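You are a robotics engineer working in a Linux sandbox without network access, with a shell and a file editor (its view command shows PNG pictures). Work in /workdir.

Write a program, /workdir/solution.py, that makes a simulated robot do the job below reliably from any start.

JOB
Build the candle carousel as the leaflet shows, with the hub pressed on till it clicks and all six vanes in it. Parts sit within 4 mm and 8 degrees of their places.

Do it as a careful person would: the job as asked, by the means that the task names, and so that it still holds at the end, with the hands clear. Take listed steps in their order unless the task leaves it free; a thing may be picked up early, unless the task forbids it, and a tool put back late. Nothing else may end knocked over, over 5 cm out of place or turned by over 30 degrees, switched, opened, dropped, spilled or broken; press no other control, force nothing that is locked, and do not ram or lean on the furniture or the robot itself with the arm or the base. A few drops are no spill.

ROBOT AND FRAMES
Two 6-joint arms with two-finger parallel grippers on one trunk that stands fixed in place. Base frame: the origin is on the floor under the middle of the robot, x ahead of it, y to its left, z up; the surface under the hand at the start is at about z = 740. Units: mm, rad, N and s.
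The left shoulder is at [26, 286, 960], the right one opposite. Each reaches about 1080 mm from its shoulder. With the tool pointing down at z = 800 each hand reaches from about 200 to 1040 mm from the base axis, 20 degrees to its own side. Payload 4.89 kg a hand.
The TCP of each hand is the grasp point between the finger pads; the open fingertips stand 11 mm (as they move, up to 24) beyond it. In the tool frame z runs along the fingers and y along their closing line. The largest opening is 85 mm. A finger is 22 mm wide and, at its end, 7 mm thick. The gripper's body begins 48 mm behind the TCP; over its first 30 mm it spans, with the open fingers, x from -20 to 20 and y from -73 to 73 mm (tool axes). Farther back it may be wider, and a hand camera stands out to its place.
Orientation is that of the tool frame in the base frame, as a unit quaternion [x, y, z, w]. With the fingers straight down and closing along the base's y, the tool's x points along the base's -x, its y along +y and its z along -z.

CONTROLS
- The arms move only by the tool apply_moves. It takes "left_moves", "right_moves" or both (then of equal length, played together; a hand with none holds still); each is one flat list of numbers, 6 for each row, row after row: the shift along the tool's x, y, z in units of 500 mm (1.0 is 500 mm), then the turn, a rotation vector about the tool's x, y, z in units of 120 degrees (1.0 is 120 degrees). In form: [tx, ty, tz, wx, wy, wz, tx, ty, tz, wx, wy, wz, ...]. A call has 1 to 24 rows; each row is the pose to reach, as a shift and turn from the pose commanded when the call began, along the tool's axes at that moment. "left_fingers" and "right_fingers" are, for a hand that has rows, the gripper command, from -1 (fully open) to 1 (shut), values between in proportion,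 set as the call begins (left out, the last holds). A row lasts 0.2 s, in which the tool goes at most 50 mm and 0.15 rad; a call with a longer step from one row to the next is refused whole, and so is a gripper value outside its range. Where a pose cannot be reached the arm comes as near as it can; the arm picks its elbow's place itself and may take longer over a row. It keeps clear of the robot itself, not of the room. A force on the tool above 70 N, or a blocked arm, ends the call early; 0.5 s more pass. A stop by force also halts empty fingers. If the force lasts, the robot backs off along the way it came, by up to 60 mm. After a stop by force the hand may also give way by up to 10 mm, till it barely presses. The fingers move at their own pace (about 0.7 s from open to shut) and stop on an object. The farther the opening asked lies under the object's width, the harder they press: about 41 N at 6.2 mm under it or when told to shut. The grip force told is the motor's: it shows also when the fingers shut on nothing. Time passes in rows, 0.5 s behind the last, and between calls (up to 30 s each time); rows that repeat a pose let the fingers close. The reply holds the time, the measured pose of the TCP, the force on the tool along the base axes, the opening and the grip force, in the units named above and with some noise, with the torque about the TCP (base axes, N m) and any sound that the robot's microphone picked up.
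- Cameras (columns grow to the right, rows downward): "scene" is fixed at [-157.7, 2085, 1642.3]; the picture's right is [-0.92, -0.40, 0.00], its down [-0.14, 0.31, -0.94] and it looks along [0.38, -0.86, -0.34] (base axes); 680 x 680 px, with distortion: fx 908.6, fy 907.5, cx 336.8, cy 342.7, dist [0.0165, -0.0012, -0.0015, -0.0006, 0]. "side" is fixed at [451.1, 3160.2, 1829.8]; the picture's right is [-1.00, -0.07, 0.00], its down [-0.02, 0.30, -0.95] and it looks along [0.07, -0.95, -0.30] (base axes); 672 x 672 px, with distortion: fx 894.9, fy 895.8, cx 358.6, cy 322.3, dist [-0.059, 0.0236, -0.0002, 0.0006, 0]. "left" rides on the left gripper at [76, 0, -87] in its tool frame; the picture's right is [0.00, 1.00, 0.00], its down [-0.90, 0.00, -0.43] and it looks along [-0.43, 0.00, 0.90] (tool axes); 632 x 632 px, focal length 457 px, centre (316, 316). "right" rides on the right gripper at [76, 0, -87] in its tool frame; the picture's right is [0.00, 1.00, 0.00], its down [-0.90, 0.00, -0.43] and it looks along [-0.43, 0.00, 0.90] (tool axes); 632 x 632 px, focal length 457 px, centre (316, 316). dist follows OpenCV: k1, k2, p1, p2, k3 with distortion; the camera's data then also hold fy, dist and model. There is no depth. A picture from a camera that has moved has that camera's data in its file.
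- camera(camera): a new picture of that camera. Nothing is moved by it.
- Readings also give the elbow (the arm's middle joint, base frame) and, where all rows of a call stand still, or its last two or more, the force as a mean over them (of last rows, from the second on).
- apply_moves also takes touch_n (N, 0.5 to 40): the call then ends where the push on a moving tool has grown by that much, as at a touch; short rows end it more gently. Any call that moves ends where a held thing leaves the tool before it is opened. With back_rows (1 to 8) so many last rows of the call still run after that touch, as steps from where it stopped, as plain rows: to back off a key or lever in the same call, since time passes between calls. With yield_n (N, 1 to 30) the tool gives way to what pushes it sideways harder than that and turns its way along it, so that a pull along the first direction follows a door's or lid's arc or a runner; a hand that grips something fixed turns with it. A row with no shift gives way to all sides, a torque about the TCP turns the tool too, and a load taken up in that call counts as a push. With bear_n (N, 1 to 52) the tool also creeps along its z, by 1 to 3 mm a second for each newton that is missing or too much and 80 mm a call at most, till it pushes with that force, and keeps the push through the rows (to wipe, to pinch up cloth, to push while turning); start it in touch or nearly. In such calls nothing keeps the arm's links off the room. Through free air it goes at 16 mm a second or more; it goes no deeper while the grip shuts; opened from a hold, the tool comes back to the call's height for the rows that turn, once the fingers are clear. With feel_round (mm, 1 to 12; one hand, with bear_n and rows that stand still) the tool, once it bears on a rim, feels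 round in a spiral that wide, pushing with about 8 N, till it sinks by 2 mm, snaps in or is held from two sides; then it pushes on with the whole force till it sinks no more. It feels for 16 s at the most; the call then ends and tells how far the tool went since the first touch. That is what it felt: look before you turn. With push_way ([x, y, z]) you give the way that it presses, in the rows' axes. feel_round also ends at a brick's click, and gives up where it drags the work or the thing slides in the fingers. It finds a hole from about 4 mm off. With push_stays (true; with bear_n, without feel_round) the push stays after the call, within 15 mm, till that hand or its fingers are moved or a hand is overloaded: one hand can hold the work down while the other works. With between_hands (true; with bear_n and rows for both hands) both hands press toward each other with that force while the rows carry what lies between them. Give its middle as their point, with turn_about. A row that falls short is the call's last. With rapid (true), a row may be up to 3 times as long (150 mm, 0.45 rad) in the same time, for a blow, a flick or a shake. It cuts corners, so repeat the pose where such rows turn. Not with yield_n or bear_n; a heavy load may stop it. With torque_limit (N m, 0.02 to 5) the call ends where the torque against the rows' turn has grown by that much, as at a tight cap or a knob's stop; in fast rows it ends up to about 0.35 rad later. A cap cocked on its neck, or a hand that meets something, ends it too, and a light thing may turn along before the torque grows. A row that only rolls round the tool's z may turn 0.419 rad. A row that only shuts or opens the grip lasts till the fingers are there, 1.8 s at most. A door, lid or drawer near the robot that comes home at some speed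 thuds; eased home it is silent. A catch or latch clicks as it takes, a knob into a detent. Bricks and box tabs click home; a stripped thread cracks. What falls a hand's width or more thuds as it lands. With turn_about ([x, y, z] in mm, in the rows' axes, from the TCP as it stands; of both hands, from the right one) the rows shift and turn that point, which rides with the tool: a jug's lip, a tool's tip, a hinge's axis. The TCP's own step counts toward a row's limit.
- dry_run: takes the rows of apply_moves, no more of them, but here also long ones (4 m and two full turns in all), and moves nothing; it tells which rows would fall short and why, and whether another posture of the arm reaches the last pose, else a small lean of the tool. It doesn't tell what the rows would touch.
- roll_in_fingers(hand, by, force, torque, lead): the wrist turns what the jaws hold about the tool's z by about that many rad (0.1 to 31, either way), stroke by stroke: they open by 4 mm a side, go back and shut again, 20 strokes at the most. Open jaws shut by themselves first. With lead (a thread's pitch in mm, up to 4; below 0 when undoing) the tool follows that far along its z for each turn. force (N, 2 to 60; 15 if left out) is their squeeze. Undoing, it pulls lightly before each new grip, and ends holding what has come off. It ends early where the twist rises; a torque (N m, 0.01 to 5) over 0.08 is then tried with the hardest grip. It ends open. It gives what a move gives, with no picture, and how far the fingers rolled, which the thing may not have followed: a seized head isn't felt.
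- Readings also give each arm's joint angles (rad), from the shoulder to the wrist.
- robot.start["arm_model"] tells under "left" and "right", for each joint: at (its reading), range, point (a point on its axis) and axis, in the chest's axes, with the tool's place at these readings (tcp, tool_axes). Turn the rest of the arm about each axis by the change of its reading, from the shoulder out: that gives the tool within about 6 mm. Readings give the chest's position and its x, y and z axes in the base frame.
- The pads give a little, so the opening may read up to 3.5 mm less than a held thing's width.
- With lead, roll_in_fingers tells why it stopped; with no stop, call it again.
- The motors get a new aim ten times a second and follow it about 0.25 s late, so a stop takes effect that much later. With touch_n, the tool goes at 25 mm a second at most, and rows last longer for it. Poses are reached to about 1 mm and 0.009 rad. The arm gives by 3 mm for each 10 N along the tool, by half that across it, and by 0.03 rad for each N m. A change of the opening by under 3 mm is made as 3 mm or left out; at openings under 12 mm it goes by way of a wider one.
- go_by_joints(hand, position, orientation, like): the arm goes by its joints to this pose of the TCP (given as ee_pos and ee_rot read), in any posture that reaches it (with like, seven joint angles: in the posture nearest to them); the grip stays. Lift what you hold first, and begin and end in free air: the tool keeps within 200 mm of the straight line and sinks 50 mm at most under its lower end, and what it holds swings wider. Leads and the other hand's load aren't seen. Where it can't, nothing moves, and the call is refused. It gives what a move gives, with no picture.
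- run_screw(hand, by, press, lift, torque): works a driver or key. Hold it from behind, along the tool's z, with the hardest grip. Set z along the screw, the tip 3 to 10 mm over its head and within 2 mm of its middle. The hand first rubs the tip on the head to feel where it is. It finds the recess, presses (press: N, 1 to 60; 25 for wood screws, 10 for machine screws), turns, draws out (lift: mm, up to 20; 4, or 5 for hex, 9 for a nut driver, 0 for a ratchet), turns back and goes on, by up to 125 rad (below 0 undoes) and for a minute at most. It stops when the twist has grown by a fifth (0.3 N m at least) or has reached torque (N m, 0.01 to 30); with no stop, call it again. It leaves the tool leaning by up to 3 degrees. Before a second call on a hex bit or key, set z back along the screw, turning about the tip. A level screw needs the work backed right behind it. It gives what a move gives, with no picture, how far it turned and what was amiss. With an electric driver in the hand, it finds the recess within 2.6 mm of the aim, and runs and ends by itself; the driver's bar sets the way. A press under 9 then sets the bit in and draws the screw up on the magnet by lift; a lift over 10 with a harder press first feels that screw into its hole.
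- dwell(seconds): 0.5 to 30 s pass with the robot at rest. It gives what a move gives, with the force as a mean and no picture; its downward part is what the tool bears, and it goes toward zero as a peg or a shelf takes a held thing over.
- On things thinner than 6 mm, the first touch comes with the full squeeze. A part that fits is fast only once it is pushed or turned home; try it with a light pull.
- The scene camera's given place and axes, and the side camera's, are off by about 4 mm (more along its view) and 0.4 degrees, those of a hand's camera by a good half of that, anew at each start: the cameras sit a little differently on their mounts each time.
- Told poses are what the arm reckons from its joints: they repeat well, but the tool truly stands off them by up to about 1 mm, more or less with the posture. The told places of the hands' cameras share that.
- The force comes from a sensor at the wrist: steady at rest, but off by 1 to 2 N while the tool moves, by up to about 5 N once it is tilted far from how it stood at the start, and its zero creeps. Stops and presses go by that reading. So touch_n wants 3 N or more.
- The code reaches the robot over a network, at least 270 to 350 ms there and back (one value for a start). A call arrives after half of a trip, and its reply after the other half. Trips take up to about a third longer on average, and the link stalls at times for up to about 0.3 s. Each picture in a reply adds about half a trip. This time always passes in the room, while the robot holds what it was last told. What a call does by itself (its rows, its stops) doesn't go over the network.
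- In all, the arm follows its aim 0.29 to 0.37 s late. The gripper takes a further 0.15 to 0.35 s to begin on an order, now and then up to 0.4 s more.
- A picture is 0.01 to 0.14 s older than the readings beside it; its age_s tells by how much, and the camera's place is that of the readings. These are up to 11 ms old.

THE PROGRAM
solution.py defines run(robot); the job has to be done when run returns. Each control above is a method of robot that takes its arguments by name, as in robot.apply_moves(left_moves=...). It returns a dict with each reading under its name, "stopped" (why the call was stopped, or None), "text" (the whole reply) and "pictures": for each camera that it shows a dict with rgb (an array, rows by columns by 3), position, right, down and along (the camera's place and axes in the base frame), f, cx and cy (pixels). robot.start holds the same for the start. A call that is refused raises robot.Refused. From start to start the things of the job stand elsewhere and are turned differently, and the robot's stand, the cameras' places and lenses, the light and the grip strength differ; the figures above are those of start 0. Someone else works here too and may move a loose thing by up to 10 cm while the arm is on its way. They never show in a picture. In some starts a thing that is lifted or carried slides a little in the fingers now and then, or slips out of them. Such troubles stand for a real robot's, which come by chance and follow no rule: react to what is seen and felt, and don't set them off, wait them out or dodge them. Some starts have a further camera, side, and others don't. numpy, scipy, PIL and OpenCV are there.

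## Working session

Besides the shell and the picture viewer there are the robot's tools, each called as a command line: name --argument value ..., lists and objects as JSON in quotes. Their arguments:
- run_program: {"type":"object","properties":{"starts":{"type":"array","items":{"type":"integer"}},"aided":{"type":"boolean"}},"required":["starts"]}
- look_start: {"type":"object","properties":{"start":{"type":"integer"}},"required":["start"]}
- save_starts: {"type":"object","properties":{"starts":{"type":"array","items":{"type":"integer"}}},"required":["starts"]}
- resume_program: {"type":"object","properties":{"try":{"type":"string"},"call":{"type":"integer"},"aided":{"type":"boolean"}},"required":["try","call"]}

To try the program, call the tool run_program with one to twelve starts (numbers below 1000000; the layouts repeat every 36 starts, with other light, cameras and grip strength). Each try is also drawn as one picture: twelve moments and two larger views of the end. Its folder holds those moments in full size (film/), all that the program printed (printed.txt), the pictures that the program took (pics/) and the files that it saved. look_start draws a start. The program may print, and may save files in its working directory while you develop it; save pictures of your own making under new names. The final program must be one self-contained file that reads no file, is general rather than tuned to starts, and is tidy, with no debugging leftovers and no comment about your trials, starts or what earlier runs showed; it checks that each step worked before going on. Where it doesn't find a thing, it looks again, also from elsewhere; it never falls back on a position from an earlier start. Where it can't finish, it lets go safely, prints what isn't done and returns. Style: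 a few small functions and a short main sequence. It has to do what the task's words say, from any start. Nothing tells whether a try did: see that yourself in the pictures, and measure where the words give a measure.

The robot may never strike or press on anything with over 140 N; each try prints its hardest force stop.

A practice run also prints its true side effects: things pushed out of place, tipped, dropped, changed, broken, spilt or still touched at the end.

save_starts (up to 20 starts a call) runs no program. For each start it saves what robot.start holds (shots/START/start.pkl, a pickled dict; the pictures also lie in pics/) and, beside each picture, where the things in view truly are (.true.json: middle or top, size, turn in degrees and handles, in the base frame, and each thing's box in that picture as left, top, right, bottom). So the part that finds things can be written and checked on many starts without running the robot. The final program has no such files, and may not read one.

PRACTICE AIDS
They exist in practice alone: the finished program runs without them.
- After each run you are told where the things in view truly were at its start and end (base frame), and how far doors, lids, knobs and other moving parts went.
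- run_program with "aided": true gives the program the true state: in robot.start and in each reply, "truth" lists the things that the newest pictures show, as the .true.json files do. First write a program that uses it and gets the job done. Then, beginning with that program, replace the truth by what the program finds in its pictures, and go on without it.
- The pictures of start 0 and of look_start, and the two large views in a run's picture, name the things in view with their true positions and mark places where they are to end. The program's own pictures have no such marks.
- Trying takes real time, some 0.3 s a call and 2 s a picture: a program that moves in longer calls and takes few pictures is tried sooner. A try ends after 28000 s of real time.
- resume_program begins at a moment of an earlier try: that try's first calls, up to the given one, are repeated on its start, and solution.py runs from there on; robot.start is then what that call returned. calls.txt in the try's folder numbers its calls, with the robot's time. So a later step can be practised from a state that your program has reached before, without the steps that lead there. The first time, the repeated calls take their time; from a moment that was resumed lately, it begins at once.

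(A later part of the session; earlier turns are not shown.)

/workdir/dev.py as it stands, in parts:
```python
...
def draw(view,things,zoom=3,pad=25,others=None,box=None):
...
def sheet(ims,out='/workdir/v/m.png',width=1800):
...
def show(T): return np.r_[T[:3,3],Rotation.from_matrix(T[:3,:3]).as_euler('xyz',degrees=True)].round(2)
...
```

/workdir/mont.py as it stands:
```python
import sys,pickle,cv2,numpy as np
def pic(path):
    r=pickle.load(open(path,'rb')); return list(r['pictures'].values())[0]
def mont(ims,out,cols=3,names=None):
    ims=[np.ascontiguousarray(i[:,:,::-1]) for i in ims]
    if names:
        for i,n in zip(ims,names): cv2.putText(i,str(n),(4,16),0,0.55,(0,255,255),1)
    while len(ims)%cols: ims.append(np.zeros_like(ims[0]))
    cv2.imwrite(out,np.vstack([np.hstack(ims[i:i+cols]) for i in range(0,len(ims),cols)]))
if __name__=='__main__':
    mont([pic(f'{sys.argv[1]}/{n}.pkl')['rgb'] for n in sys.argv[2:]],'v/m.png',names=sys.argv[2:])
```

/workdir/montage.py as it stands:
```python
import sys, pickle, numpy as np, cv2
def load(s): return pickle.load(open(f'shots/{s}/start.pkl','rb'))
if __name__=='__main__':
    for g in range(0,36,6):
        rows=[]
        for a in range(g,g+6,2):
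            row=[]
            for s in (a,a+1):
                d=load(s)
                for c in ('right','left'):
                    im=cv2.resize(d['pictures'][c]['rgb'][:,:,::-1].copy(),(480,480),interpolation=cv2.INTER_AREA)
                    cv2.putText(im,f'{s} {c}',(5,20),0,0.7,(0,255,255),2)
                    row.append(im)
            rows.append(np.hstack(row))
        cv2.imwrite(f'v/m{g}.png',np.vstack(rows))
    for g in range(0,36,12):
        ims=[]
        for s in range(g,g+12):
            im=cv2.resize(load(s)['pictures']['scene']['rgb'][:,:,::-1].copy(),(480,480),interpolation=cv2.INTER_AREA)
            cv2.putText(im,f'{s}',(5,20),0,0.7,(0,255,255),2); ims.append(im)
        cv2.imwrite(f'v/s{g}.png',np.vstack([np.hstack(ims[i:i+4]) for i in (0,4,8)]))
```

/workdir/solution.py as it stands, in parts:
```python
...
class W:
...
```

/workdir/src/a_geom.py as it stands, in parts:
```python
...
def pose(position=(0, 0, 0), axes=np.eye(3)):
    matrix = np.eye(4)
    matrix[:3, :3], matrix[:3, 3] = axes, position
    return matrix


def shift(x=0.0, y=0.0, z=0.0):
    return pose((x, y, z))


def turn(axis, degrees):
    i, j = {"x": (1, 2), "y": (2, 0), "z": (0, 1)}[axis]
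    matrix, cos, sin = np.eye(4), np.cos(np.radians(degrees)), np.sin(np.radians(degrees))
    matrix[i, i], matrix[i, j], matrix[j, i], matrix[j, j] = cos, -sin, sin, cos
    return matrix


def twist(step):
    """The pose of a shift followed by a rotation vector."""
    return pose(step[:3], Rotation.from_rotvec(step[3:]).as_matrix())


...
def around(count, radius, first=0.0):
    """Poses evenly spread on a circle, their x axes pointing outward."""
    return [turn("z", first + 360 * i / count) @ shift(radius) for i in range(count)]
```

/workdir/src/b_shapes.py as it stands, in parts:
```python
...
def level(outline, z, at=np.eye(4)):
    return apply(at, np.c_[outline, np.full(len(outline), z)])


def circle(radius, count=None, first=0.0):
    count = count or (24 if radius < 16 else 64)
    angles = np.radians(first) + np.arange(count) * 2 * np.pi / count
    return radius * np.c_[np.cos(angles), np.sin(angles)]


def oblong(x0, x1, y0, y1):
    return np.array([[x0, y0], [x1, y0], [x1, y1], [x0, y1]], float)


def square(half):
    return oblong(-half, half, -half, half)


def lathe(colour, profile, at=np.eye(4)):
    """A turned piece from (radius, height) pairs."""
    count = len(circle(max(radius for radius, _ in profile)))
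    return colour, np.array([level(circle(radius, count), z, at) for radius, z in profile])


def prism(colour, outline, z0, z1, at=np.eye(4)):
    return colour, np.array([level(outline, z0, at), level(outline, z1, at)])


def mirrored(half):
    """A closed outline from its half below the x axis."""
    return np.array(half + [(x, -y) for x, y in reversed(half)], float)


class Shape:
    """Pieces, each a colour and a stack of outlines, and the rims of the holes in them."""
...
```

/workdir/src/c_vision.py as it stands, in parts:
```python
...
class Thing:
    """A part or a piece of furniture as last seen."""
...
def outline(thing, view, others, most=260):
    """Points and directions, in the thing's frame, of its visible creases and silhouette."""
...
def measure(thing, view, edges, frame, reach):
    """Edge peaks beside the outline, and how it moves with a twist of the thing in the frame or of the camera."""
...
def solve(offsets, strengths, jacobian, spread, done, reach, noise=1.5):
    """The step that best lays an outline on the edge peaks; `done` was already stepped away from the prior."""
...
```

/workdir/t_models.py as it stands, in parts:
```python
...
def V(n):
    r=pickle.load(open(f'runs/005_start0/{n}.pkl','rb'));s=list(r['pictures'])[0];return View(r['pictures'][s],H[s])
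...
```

View /workdir/v/m.png

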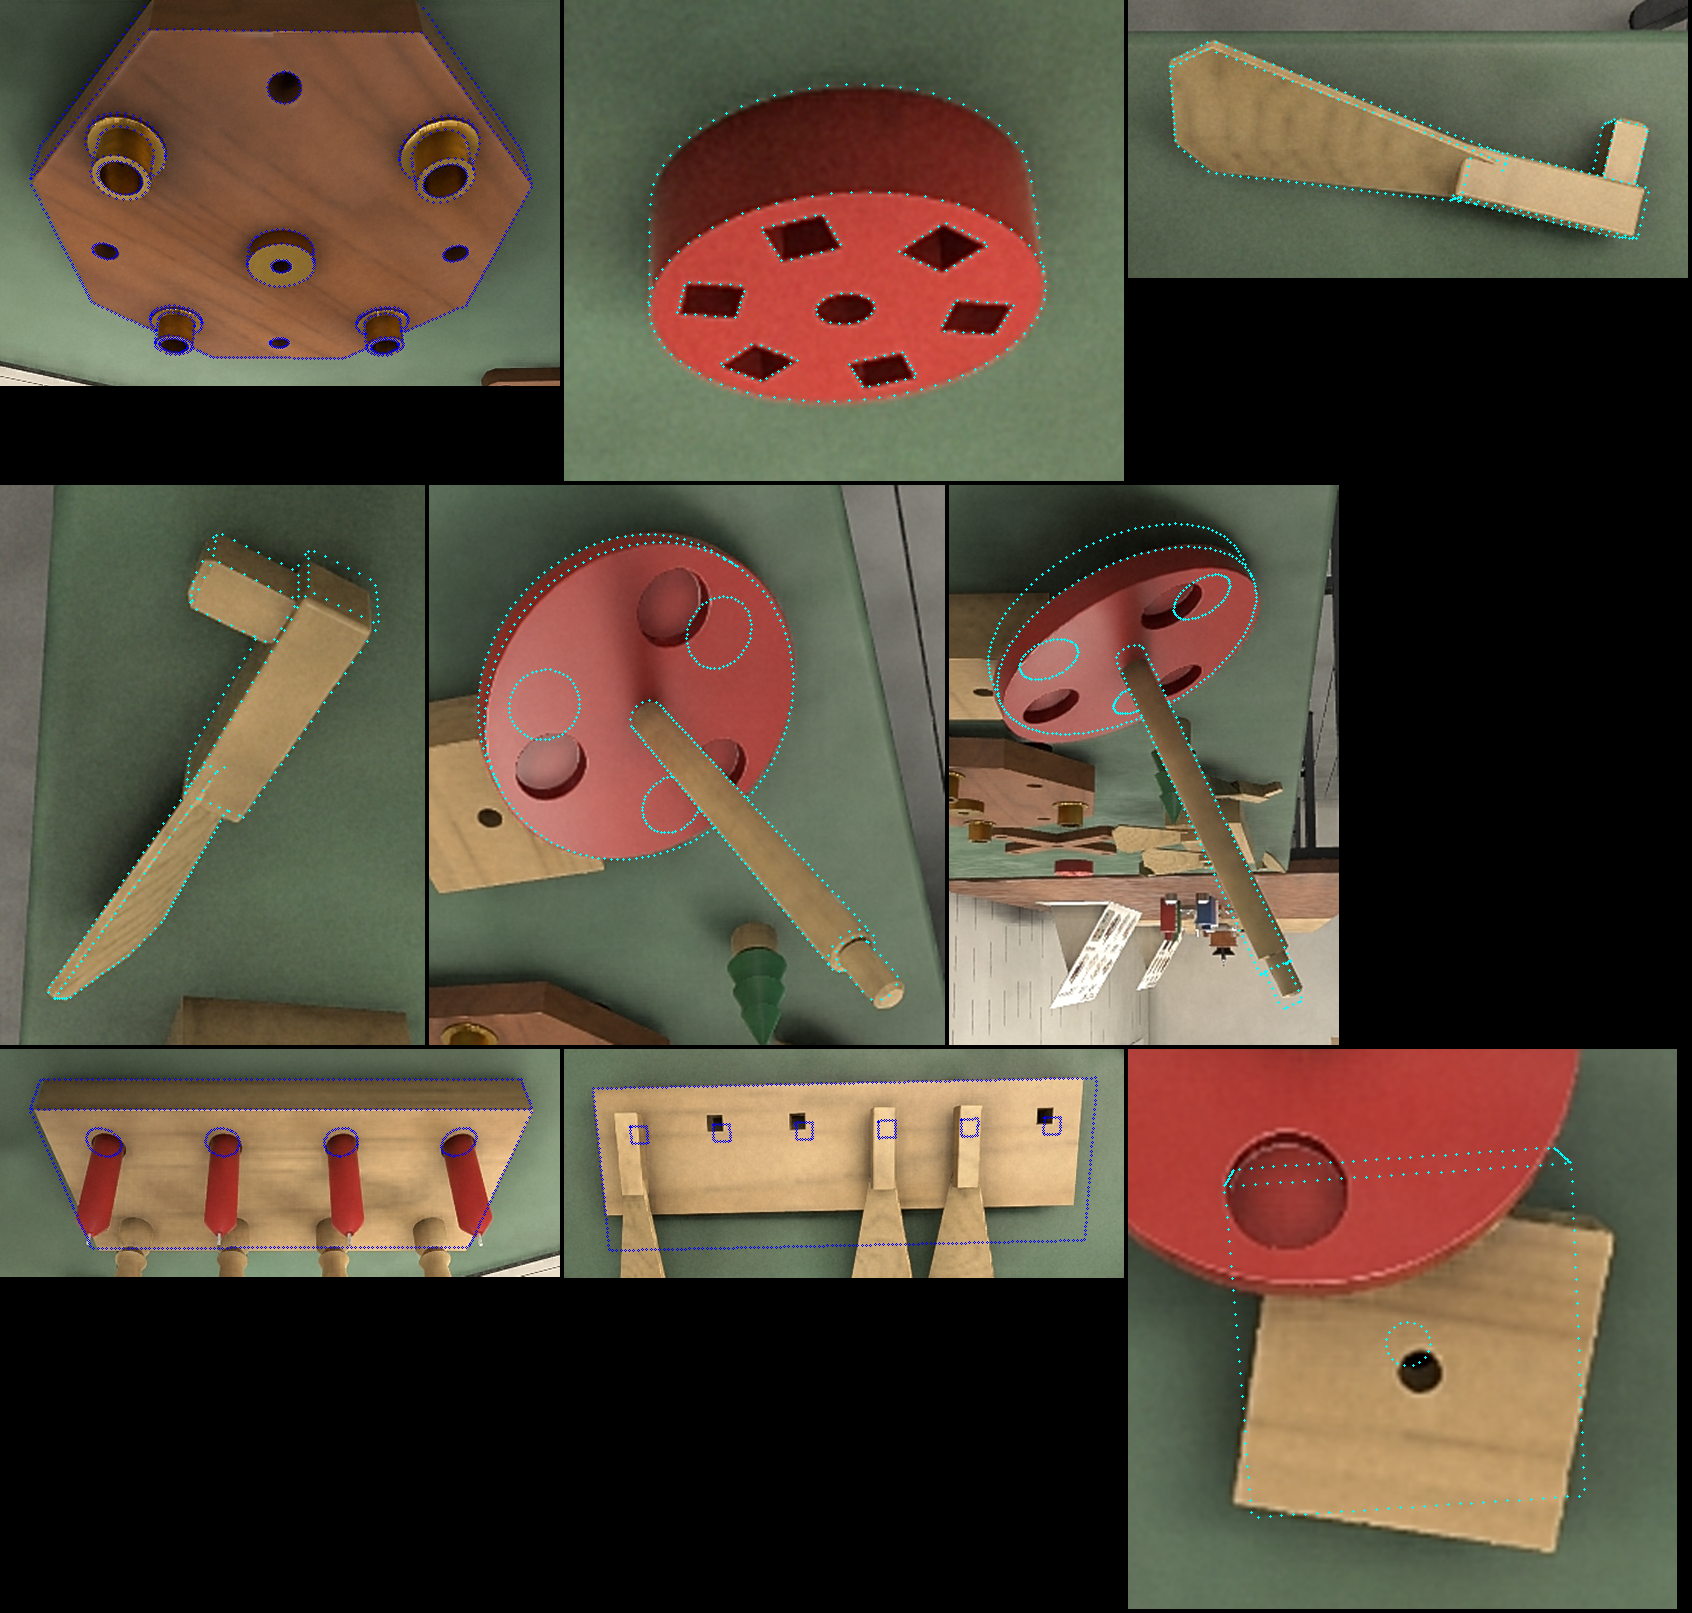

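```bash
cd /workdir; cat > dims.py <<'E'
from t_models import *
def quick(pieces,holes,spacing):
    c,p=Shape.cover,Shape.planes
    Shape.cover=staticmethod(lambda *a:np.zeros((1,7)));Shape.planes=staticmethod(lambda c:None)
    s=Shape(pieces,holes,spacing);Shape.cover,Shape.planes=staticmethod(c),staticmethod(p);return s
def fitdims(build,d,insts,sd=3.0,spread=(3,3,2,1,1,4),reaches=(14,10,6,4,3,3),others=[]):
    "insts: list of (pose, views)"
    keys=list(d);ats=[a for a,_ in insts];sp=np.r_[spread[:3],np.radians(spread[3:])]
    S=np.r_[np.tile(sp,len(ats)),np.full(len(keys),sd)];done=np.zeros(len(S))
    for reach in reaches:
        sh=Shape(*build(**d),spacing=1.5);per=[quick(*build(**{**d,k:d[k]+0.1}),0.2).edges for k in keys]
        tr=[cKDTree(np.c_[e[:,:3],0.5*e[:,3:6]]) for e in per];O=[];W=[];J=[];fr=[]
        for n,(_,vs) in enumerate(insts):
            t=Thing('x',ats[n],sh);fr.append(pose(t.centre))
            for v in vs:
                e=outline(t,v,others,most=500)
                if len(e[0])<5: continue
                o,w,j,_=measure(t,v,e,fr[n],reach);jj=np.zeros((len(j),len(S)));jj[:,6*n:6*n+6]=j
                for k in range(len(keys)):
                    q=per[k][tr[k].query(np.c_[e[0],0.5*e[1]])[1]];dd=q[:,:3]-e[0];dd-=q[:,3:6]*(dd*q[:,3:6]).sum(1)[:,None]
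                    dd[norm(dd,axis=1)>0.3]=0
                    jj[:,6*len(ats)+k]=(j[:,:3]*(dd@t.at[:3,:3].T)).sum(1)/0.1
                O.append(o);W.append(w);J.append(jj)
        step,m=solve(np.vstack(O),np.vstack(W),np.vstack(J),S,done,reach);done+=step
        ats=[fr[n]@twist(step[6*n:6*n+6])@inv(fr[n])@ats[n] for n in range(len(ats))]
        d={k:d[k]+step[6*len(ats)+i] for i,k in enumerate(keys)}
    print(round(m.mean(),2),{k:round(float(v),2) for k,v in d.items()});
    for a in ats: print('   ',show(a))
    sh=Shape(*build(**d));return [draw(v,[Thing('x',ats[n],sh)],500) for n in range(len(ats)) for v in insts[n][1][:2]]
def VS(s): return [V(n) for n in s.split()]
if __name__=='__main__':
  ims=[]
  fitdims(lambda R,z0,zt,rb,zb,rh,rp,ro,ri,zc,rf,zf:([prism("brown", circle(R, 8, 22.5), z0, 28), lathe("brass", [(rb, 28), (rb, zb)])]+[lathe("brass", [(rf, 28), (rf, zf), (ro, zf), (ro, zc)], at) for at in CUPS],[level(circle(rh), zb)] + [level(circle(ri), zc, at) for at in CUPS]+ [level(circle(rp), 28, at) for at in POST_HOLES]),
    dict(R=106,z0=8,zt=0,rb=15,zb=36,rh=4.4,rp=5.4,ro=9.8,ri=7.4,zc=44,rf=14,zf=29.5),[(shift(752.3,7.8,739.5)@turn('z',-105.4),VS('baseR1 baseR2 baseR4 baseR6 baseR3')),(shift(753.3,7.5,740)@turn('z',-105.4),VS('baseL1 baseL2 baseL4 baseL6 baseL7'))],sd=1,reaches=(4,3,3))
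  ims+=fitdims(lambda R,z0,z1,rs,zs,rt,rp,rr:([lathe("red", [(R, z0), (R, z1)]),lathe("wood", [(rs, z1), (rs, zs), (rt, zs), (rt, 173), (rt-1, 174)])],[level(circle(rp), z1, at) for at in around(3,rr)]),
    dict(R=55,z0=20,z1=28,rs=6,zs=160,rt=4,rp=11.6,rr=36),[(shift(586.8,-212.6,740)@turn('z',-156.7)@turn('y',23.4)@turn('x',5.7)@turn('z',-30),VS('turn1 turn3 turn0 turn2'))],spread=(3,3,3,3,3,6))
  ims+=fitdims(lambda a,b,h,c,r:([prism("wood", oblong(-a, a, -b, b), 0, h)],[level(circle(r), h, shift(-c) @ at) for at in RACK_SLOTS]),dict(a=45,b=110,h=22,c=28,r=7.8),[(shift(833,-248.3,740)@turn('z',-27.1),VS('rack1 rack2 rack3 turn0'))],spread=(3,3,.5,.2,.2,2))[:1]
  ims+=fitdims(lambda a,b,h,c,r:([prism("wood", oblong(-a, a, -b, b), 0, h)],[level(square(r), h, shift(-c,y)) for y in range(-115,116,46)]),dict(a=37,b=135,h=22,c=20,r=4.6),[(shift(588,290.5,740)@turn('z',1.2),VS('vrack0 vrack1 vrack2 vrack3'))],spread=(3,3,.5,.2,.2,2))[:1]
  ims+=fitdims(lambda a,h,r:([prism("wood", square(a), 0, h)],[level(circle(r), h)]),dict(a=35,h=30,r=4.6),[(shift(646,-195,740)@turn('z',-9),VS('turn0 turn1 turn2 turn3'))],spread=(3,3,.5,.2,.2,3))[:1]
  ims+=fitdims(lambda x0,x1,w,h,p,l,bx,bw,cx,cw,ex,ew,t,tw,bz:([prism("wood", oblong(-x0, x1, -w, w), 0, h), prism("wood", square(p), -l, 0),prism("wood", mirrored([(bx, -bw), (cx, -cw), (ex, -ew)]), -t, t, shift(z=bz) @ turn("x", tw))],[]),
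    dict(x0=7,x1=36,w=6,h=12,p=4,l=14,bx=28,bw=8,cx=95,cw=20,ex=103,ew=12,t=1.25,tw=35,bz=6),[(pose([536.66,563.01,746.54],Rotation.from_euler('xyz',[-81.93,-4.78,-103.38],degrees=True).as_matrix()),VS('vane0 vane2 vane1 vane3')),
    (shift(570,359,762)@turn('z',1)@turn('y',3),VS('vrack2 vrack1 vrack0 vrack3')),(shift(570,313,762)@turn('z',1)@turn('y',3),VS('vrack2 vrack1 vrack0 vrack3'))],sd=1.5,spread=(2,2,2,3,3,3),reaches=(8,6,4,3,3))[:4]
  fitdims(lambda R,h,r,s,c:([lathe("red", [(R, 0), (R, h)])],[level(circle(r), h)] + [level(square(s), h, at) for at in around(6,c)]),dict(R=29,h=18,r=4.3,s=4.4,c=20),[(shift(818.6,523.5,740.2)@turn('z',22.7),VS('hub1 hub2 hub3 hub0'))],reaches=(4,3))
  fitdims(lambda L,w,h,r,rr,c:([prism("brown", np.array([(-L+5, -w), (L-5, -w), (L, -w+5), (L, w-5), (L-5, w), (5-L, w), (-L, w-5), (-L, 5-w)]), 0, h, turn("z", yaw)) for yaw in (0, 90)],[level(circle(r), h)] + [level(circle(rr), h, at) for at in around(4,c)]),dict(L=93,w=12,h=12,r=7,rr=6.1,c=80),[(shift(775.5,308.3,740)@turn('z',-58),VS('yoke0 yoke1 yoke2'))],reaches=(6,4,3))
  sheet(ims,width=1600)
E
python3 dims.py
```

```text
0.78 {'R': 105.44, 'z0': 8.63, 'zt': 0.1, 'rb': 14.92, 'zb': 36.19, 'rh': 4.25, 'rp': 5.37, 'ro': 9.76, 'ri': 7.31, 'zc': 44.05, 'rf': 13.56, 'zf': 29.79}
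    [ 751.95    7.8   739.78   -0.12   -0.11 -105.38]
    [ 753.32    7.33  740.12   -0.06   -0.11 -105.43]
0.6 {'R': 54.54, 'z0': 24.96, 'z1': 34.56, 'rs': 6.0, 'zs': 157.48, 'rt': 3.94, 'rp': 18.79, 'rr': 36.37}
    [ 589.35 -219.42  740.54   -6.43   24.15  161.69]
0.6 {'a': 47.58, 'b': 109.26, 'h': 21.0, 'c': 27.4, 'r': 7.84}
    [ 835.27 -248.19  741.15   -0.12   -0.19  -27.01]
0.63 {'a': 34.77, 'b': 134.38, 'h': 21.55, 'c': 15.06, 'r': 4.4}
    [585.18 290.8  740.74  -0.17  -0.23   1.17]
0.53 {'a': 34.64, 'h': 27.23, 'r': 4.37}
    [ 647.51 -195.2   740.46    0.23    0.04   -8.92]
0.68 {'x0': 5.83, 'x1': 37.36, 'w': 5.74, 'h': 11.53, 'p': 4.0, 'l': 14.16, 'bx': 30.12, 'bw': 7.0, 'cx': 94.24, 'cw': 19.77, 'ex': 102.98, 'ew': 11.89, 't': 1.15, 'tw': 35.05, 'bz': 5.94}
    [ 536.92  562.9   746.78  -81.21   -4.76 -103.58]
    [569.06 359.46 762.54  -3.3   -0.72   0.96]
    [570.09 313.53 762.63  -3.72  -0.74   1.08]
0.91 {'R': 28.89, 'h': 17.59, 'r': 4.13, 's': 4.14, 'c': 19.92}
    [818.7  523.51 740.64  -0.1    0.04  22.67]
0.83 {'L': 92.32, 'w': 11.83, 'h': 11.31, 'r': 6.86, 'rr': 6.01, 'c': 79.59}
    [775.96 308.1  740.79  -0.1   -0.07 -57.74]
```

View /workdir/v/m.png

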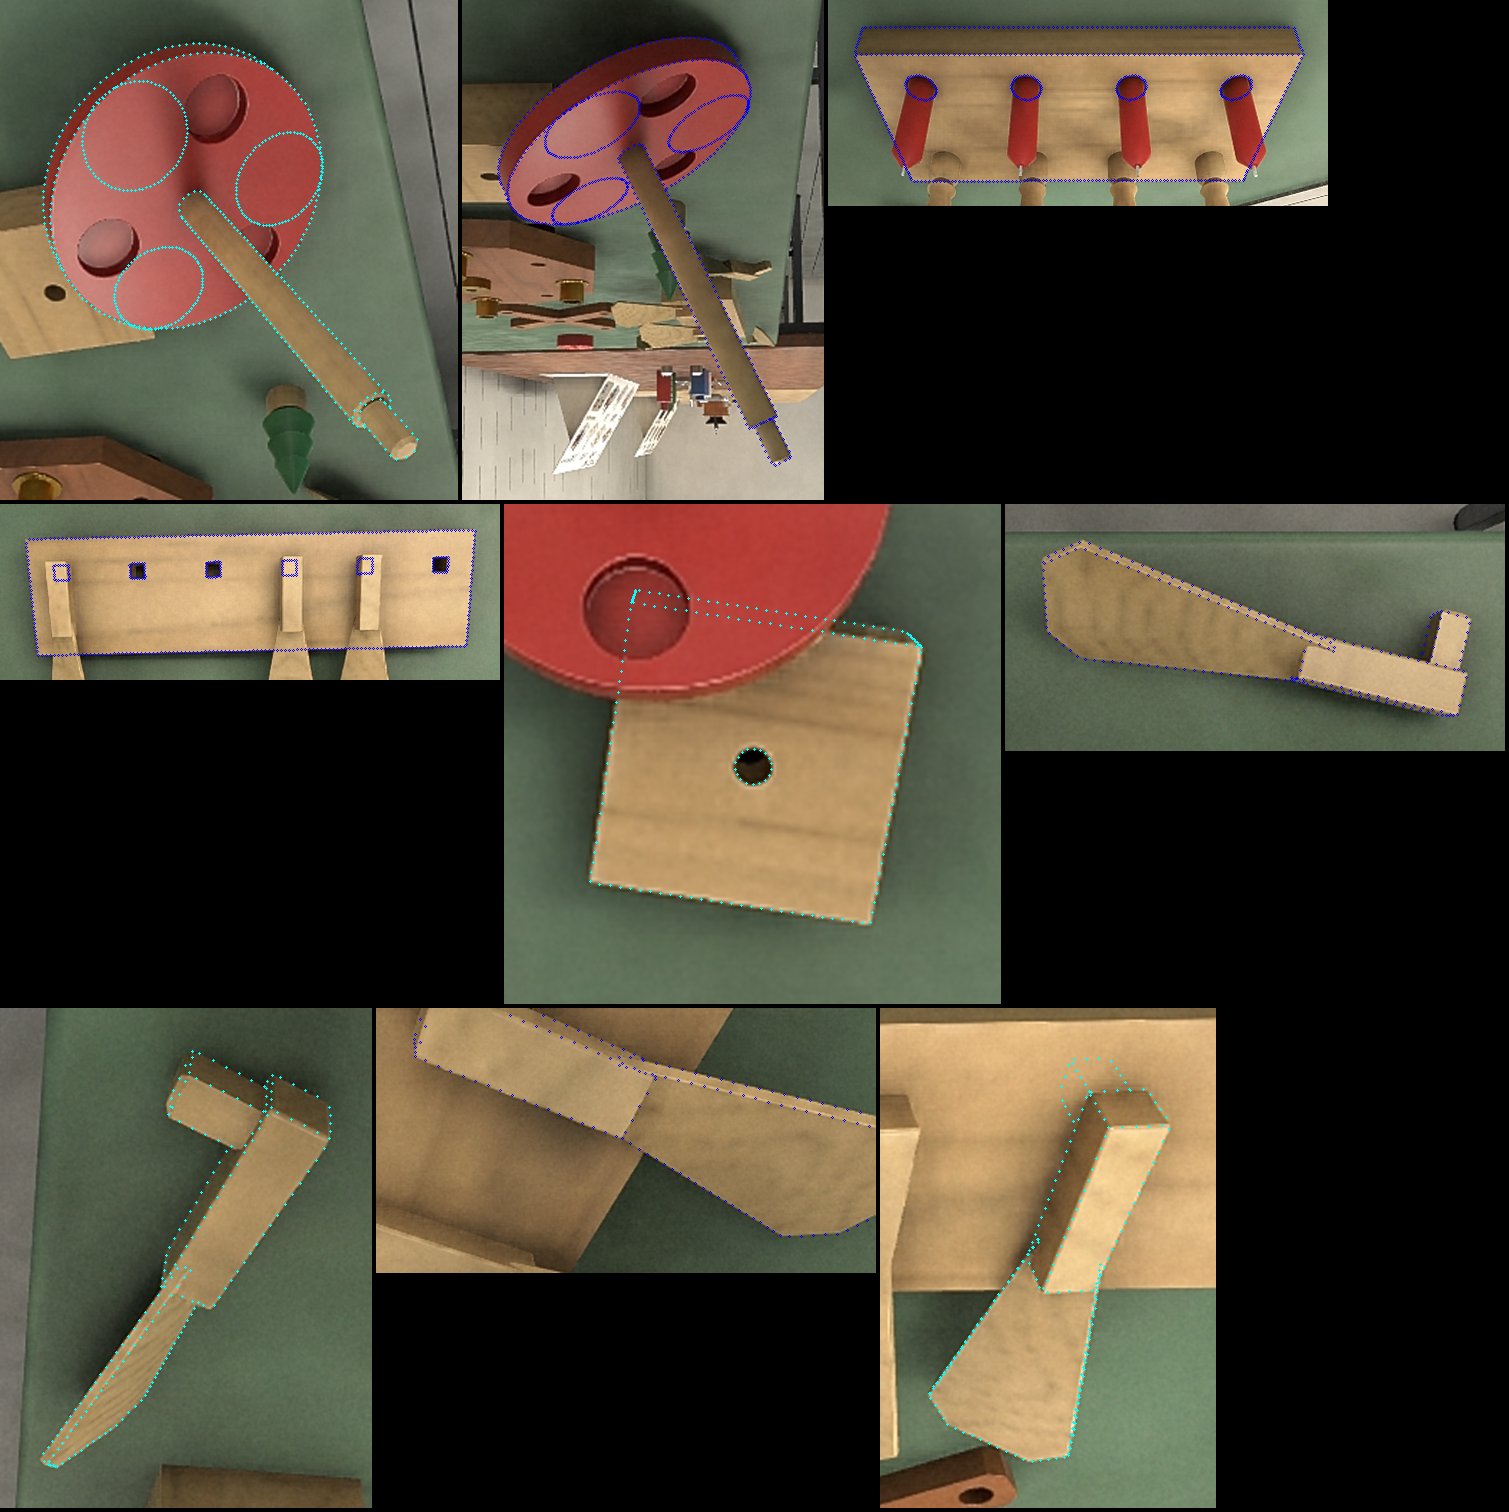

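```bash
cd /workdir; python3 - <<'E'
from dims import *
ims=fitdims(lambda R,z0,z1,rs,zs,rt,rp,rr:([lathe("red", [(R, z0), (R, z1)]),lathe("wood", [(rs, z1), (rs, zs), (rt, zs), (rt, 173), (rt-1, 174)])],[level(circle(rp), z1, at) for at in around(3,rr)]),
    dict(R=55,z0=24,z1=34,rs=6,zs=158,rt=4,rp=11.6,rr=36),[(pose([589.35,-219.42,740.54],Rotation.from_euler('xyz',[-6.43,24.15,161.69],degrees=True).as_matrix())@turn('z',-50),VS('turn1 turn3 turn0 turn2'))],spread=(1,1,1,1,1,10),sd=1)[:1]
import rect
v=V('turn3');
from montage import load
for s,c in ((0,'right'),(8,'right'),(27,'left')):
    im=load(s)['pictures'][c]['rgb'][370:632,440:632];im=(255*(im/255.)**0.6).astype(np.uint8)
    ims.append(cv2.resize(im,None,fx=2.2,fy=2.2,interpolation=cv2.INTER_CUBIC))
sheet(ims)
E
```

```text
0.87 {'R': 54.53, 'z0': 24.94, 'z1': 34.51, 'rs': 6.01, 'zs': 157.43, 'rt': 3.96, 'rp': 11.9, 'rr': 35.77}
    [ 589.36 -219.43  740.56  -22.58   10.92  111.6 ]
```

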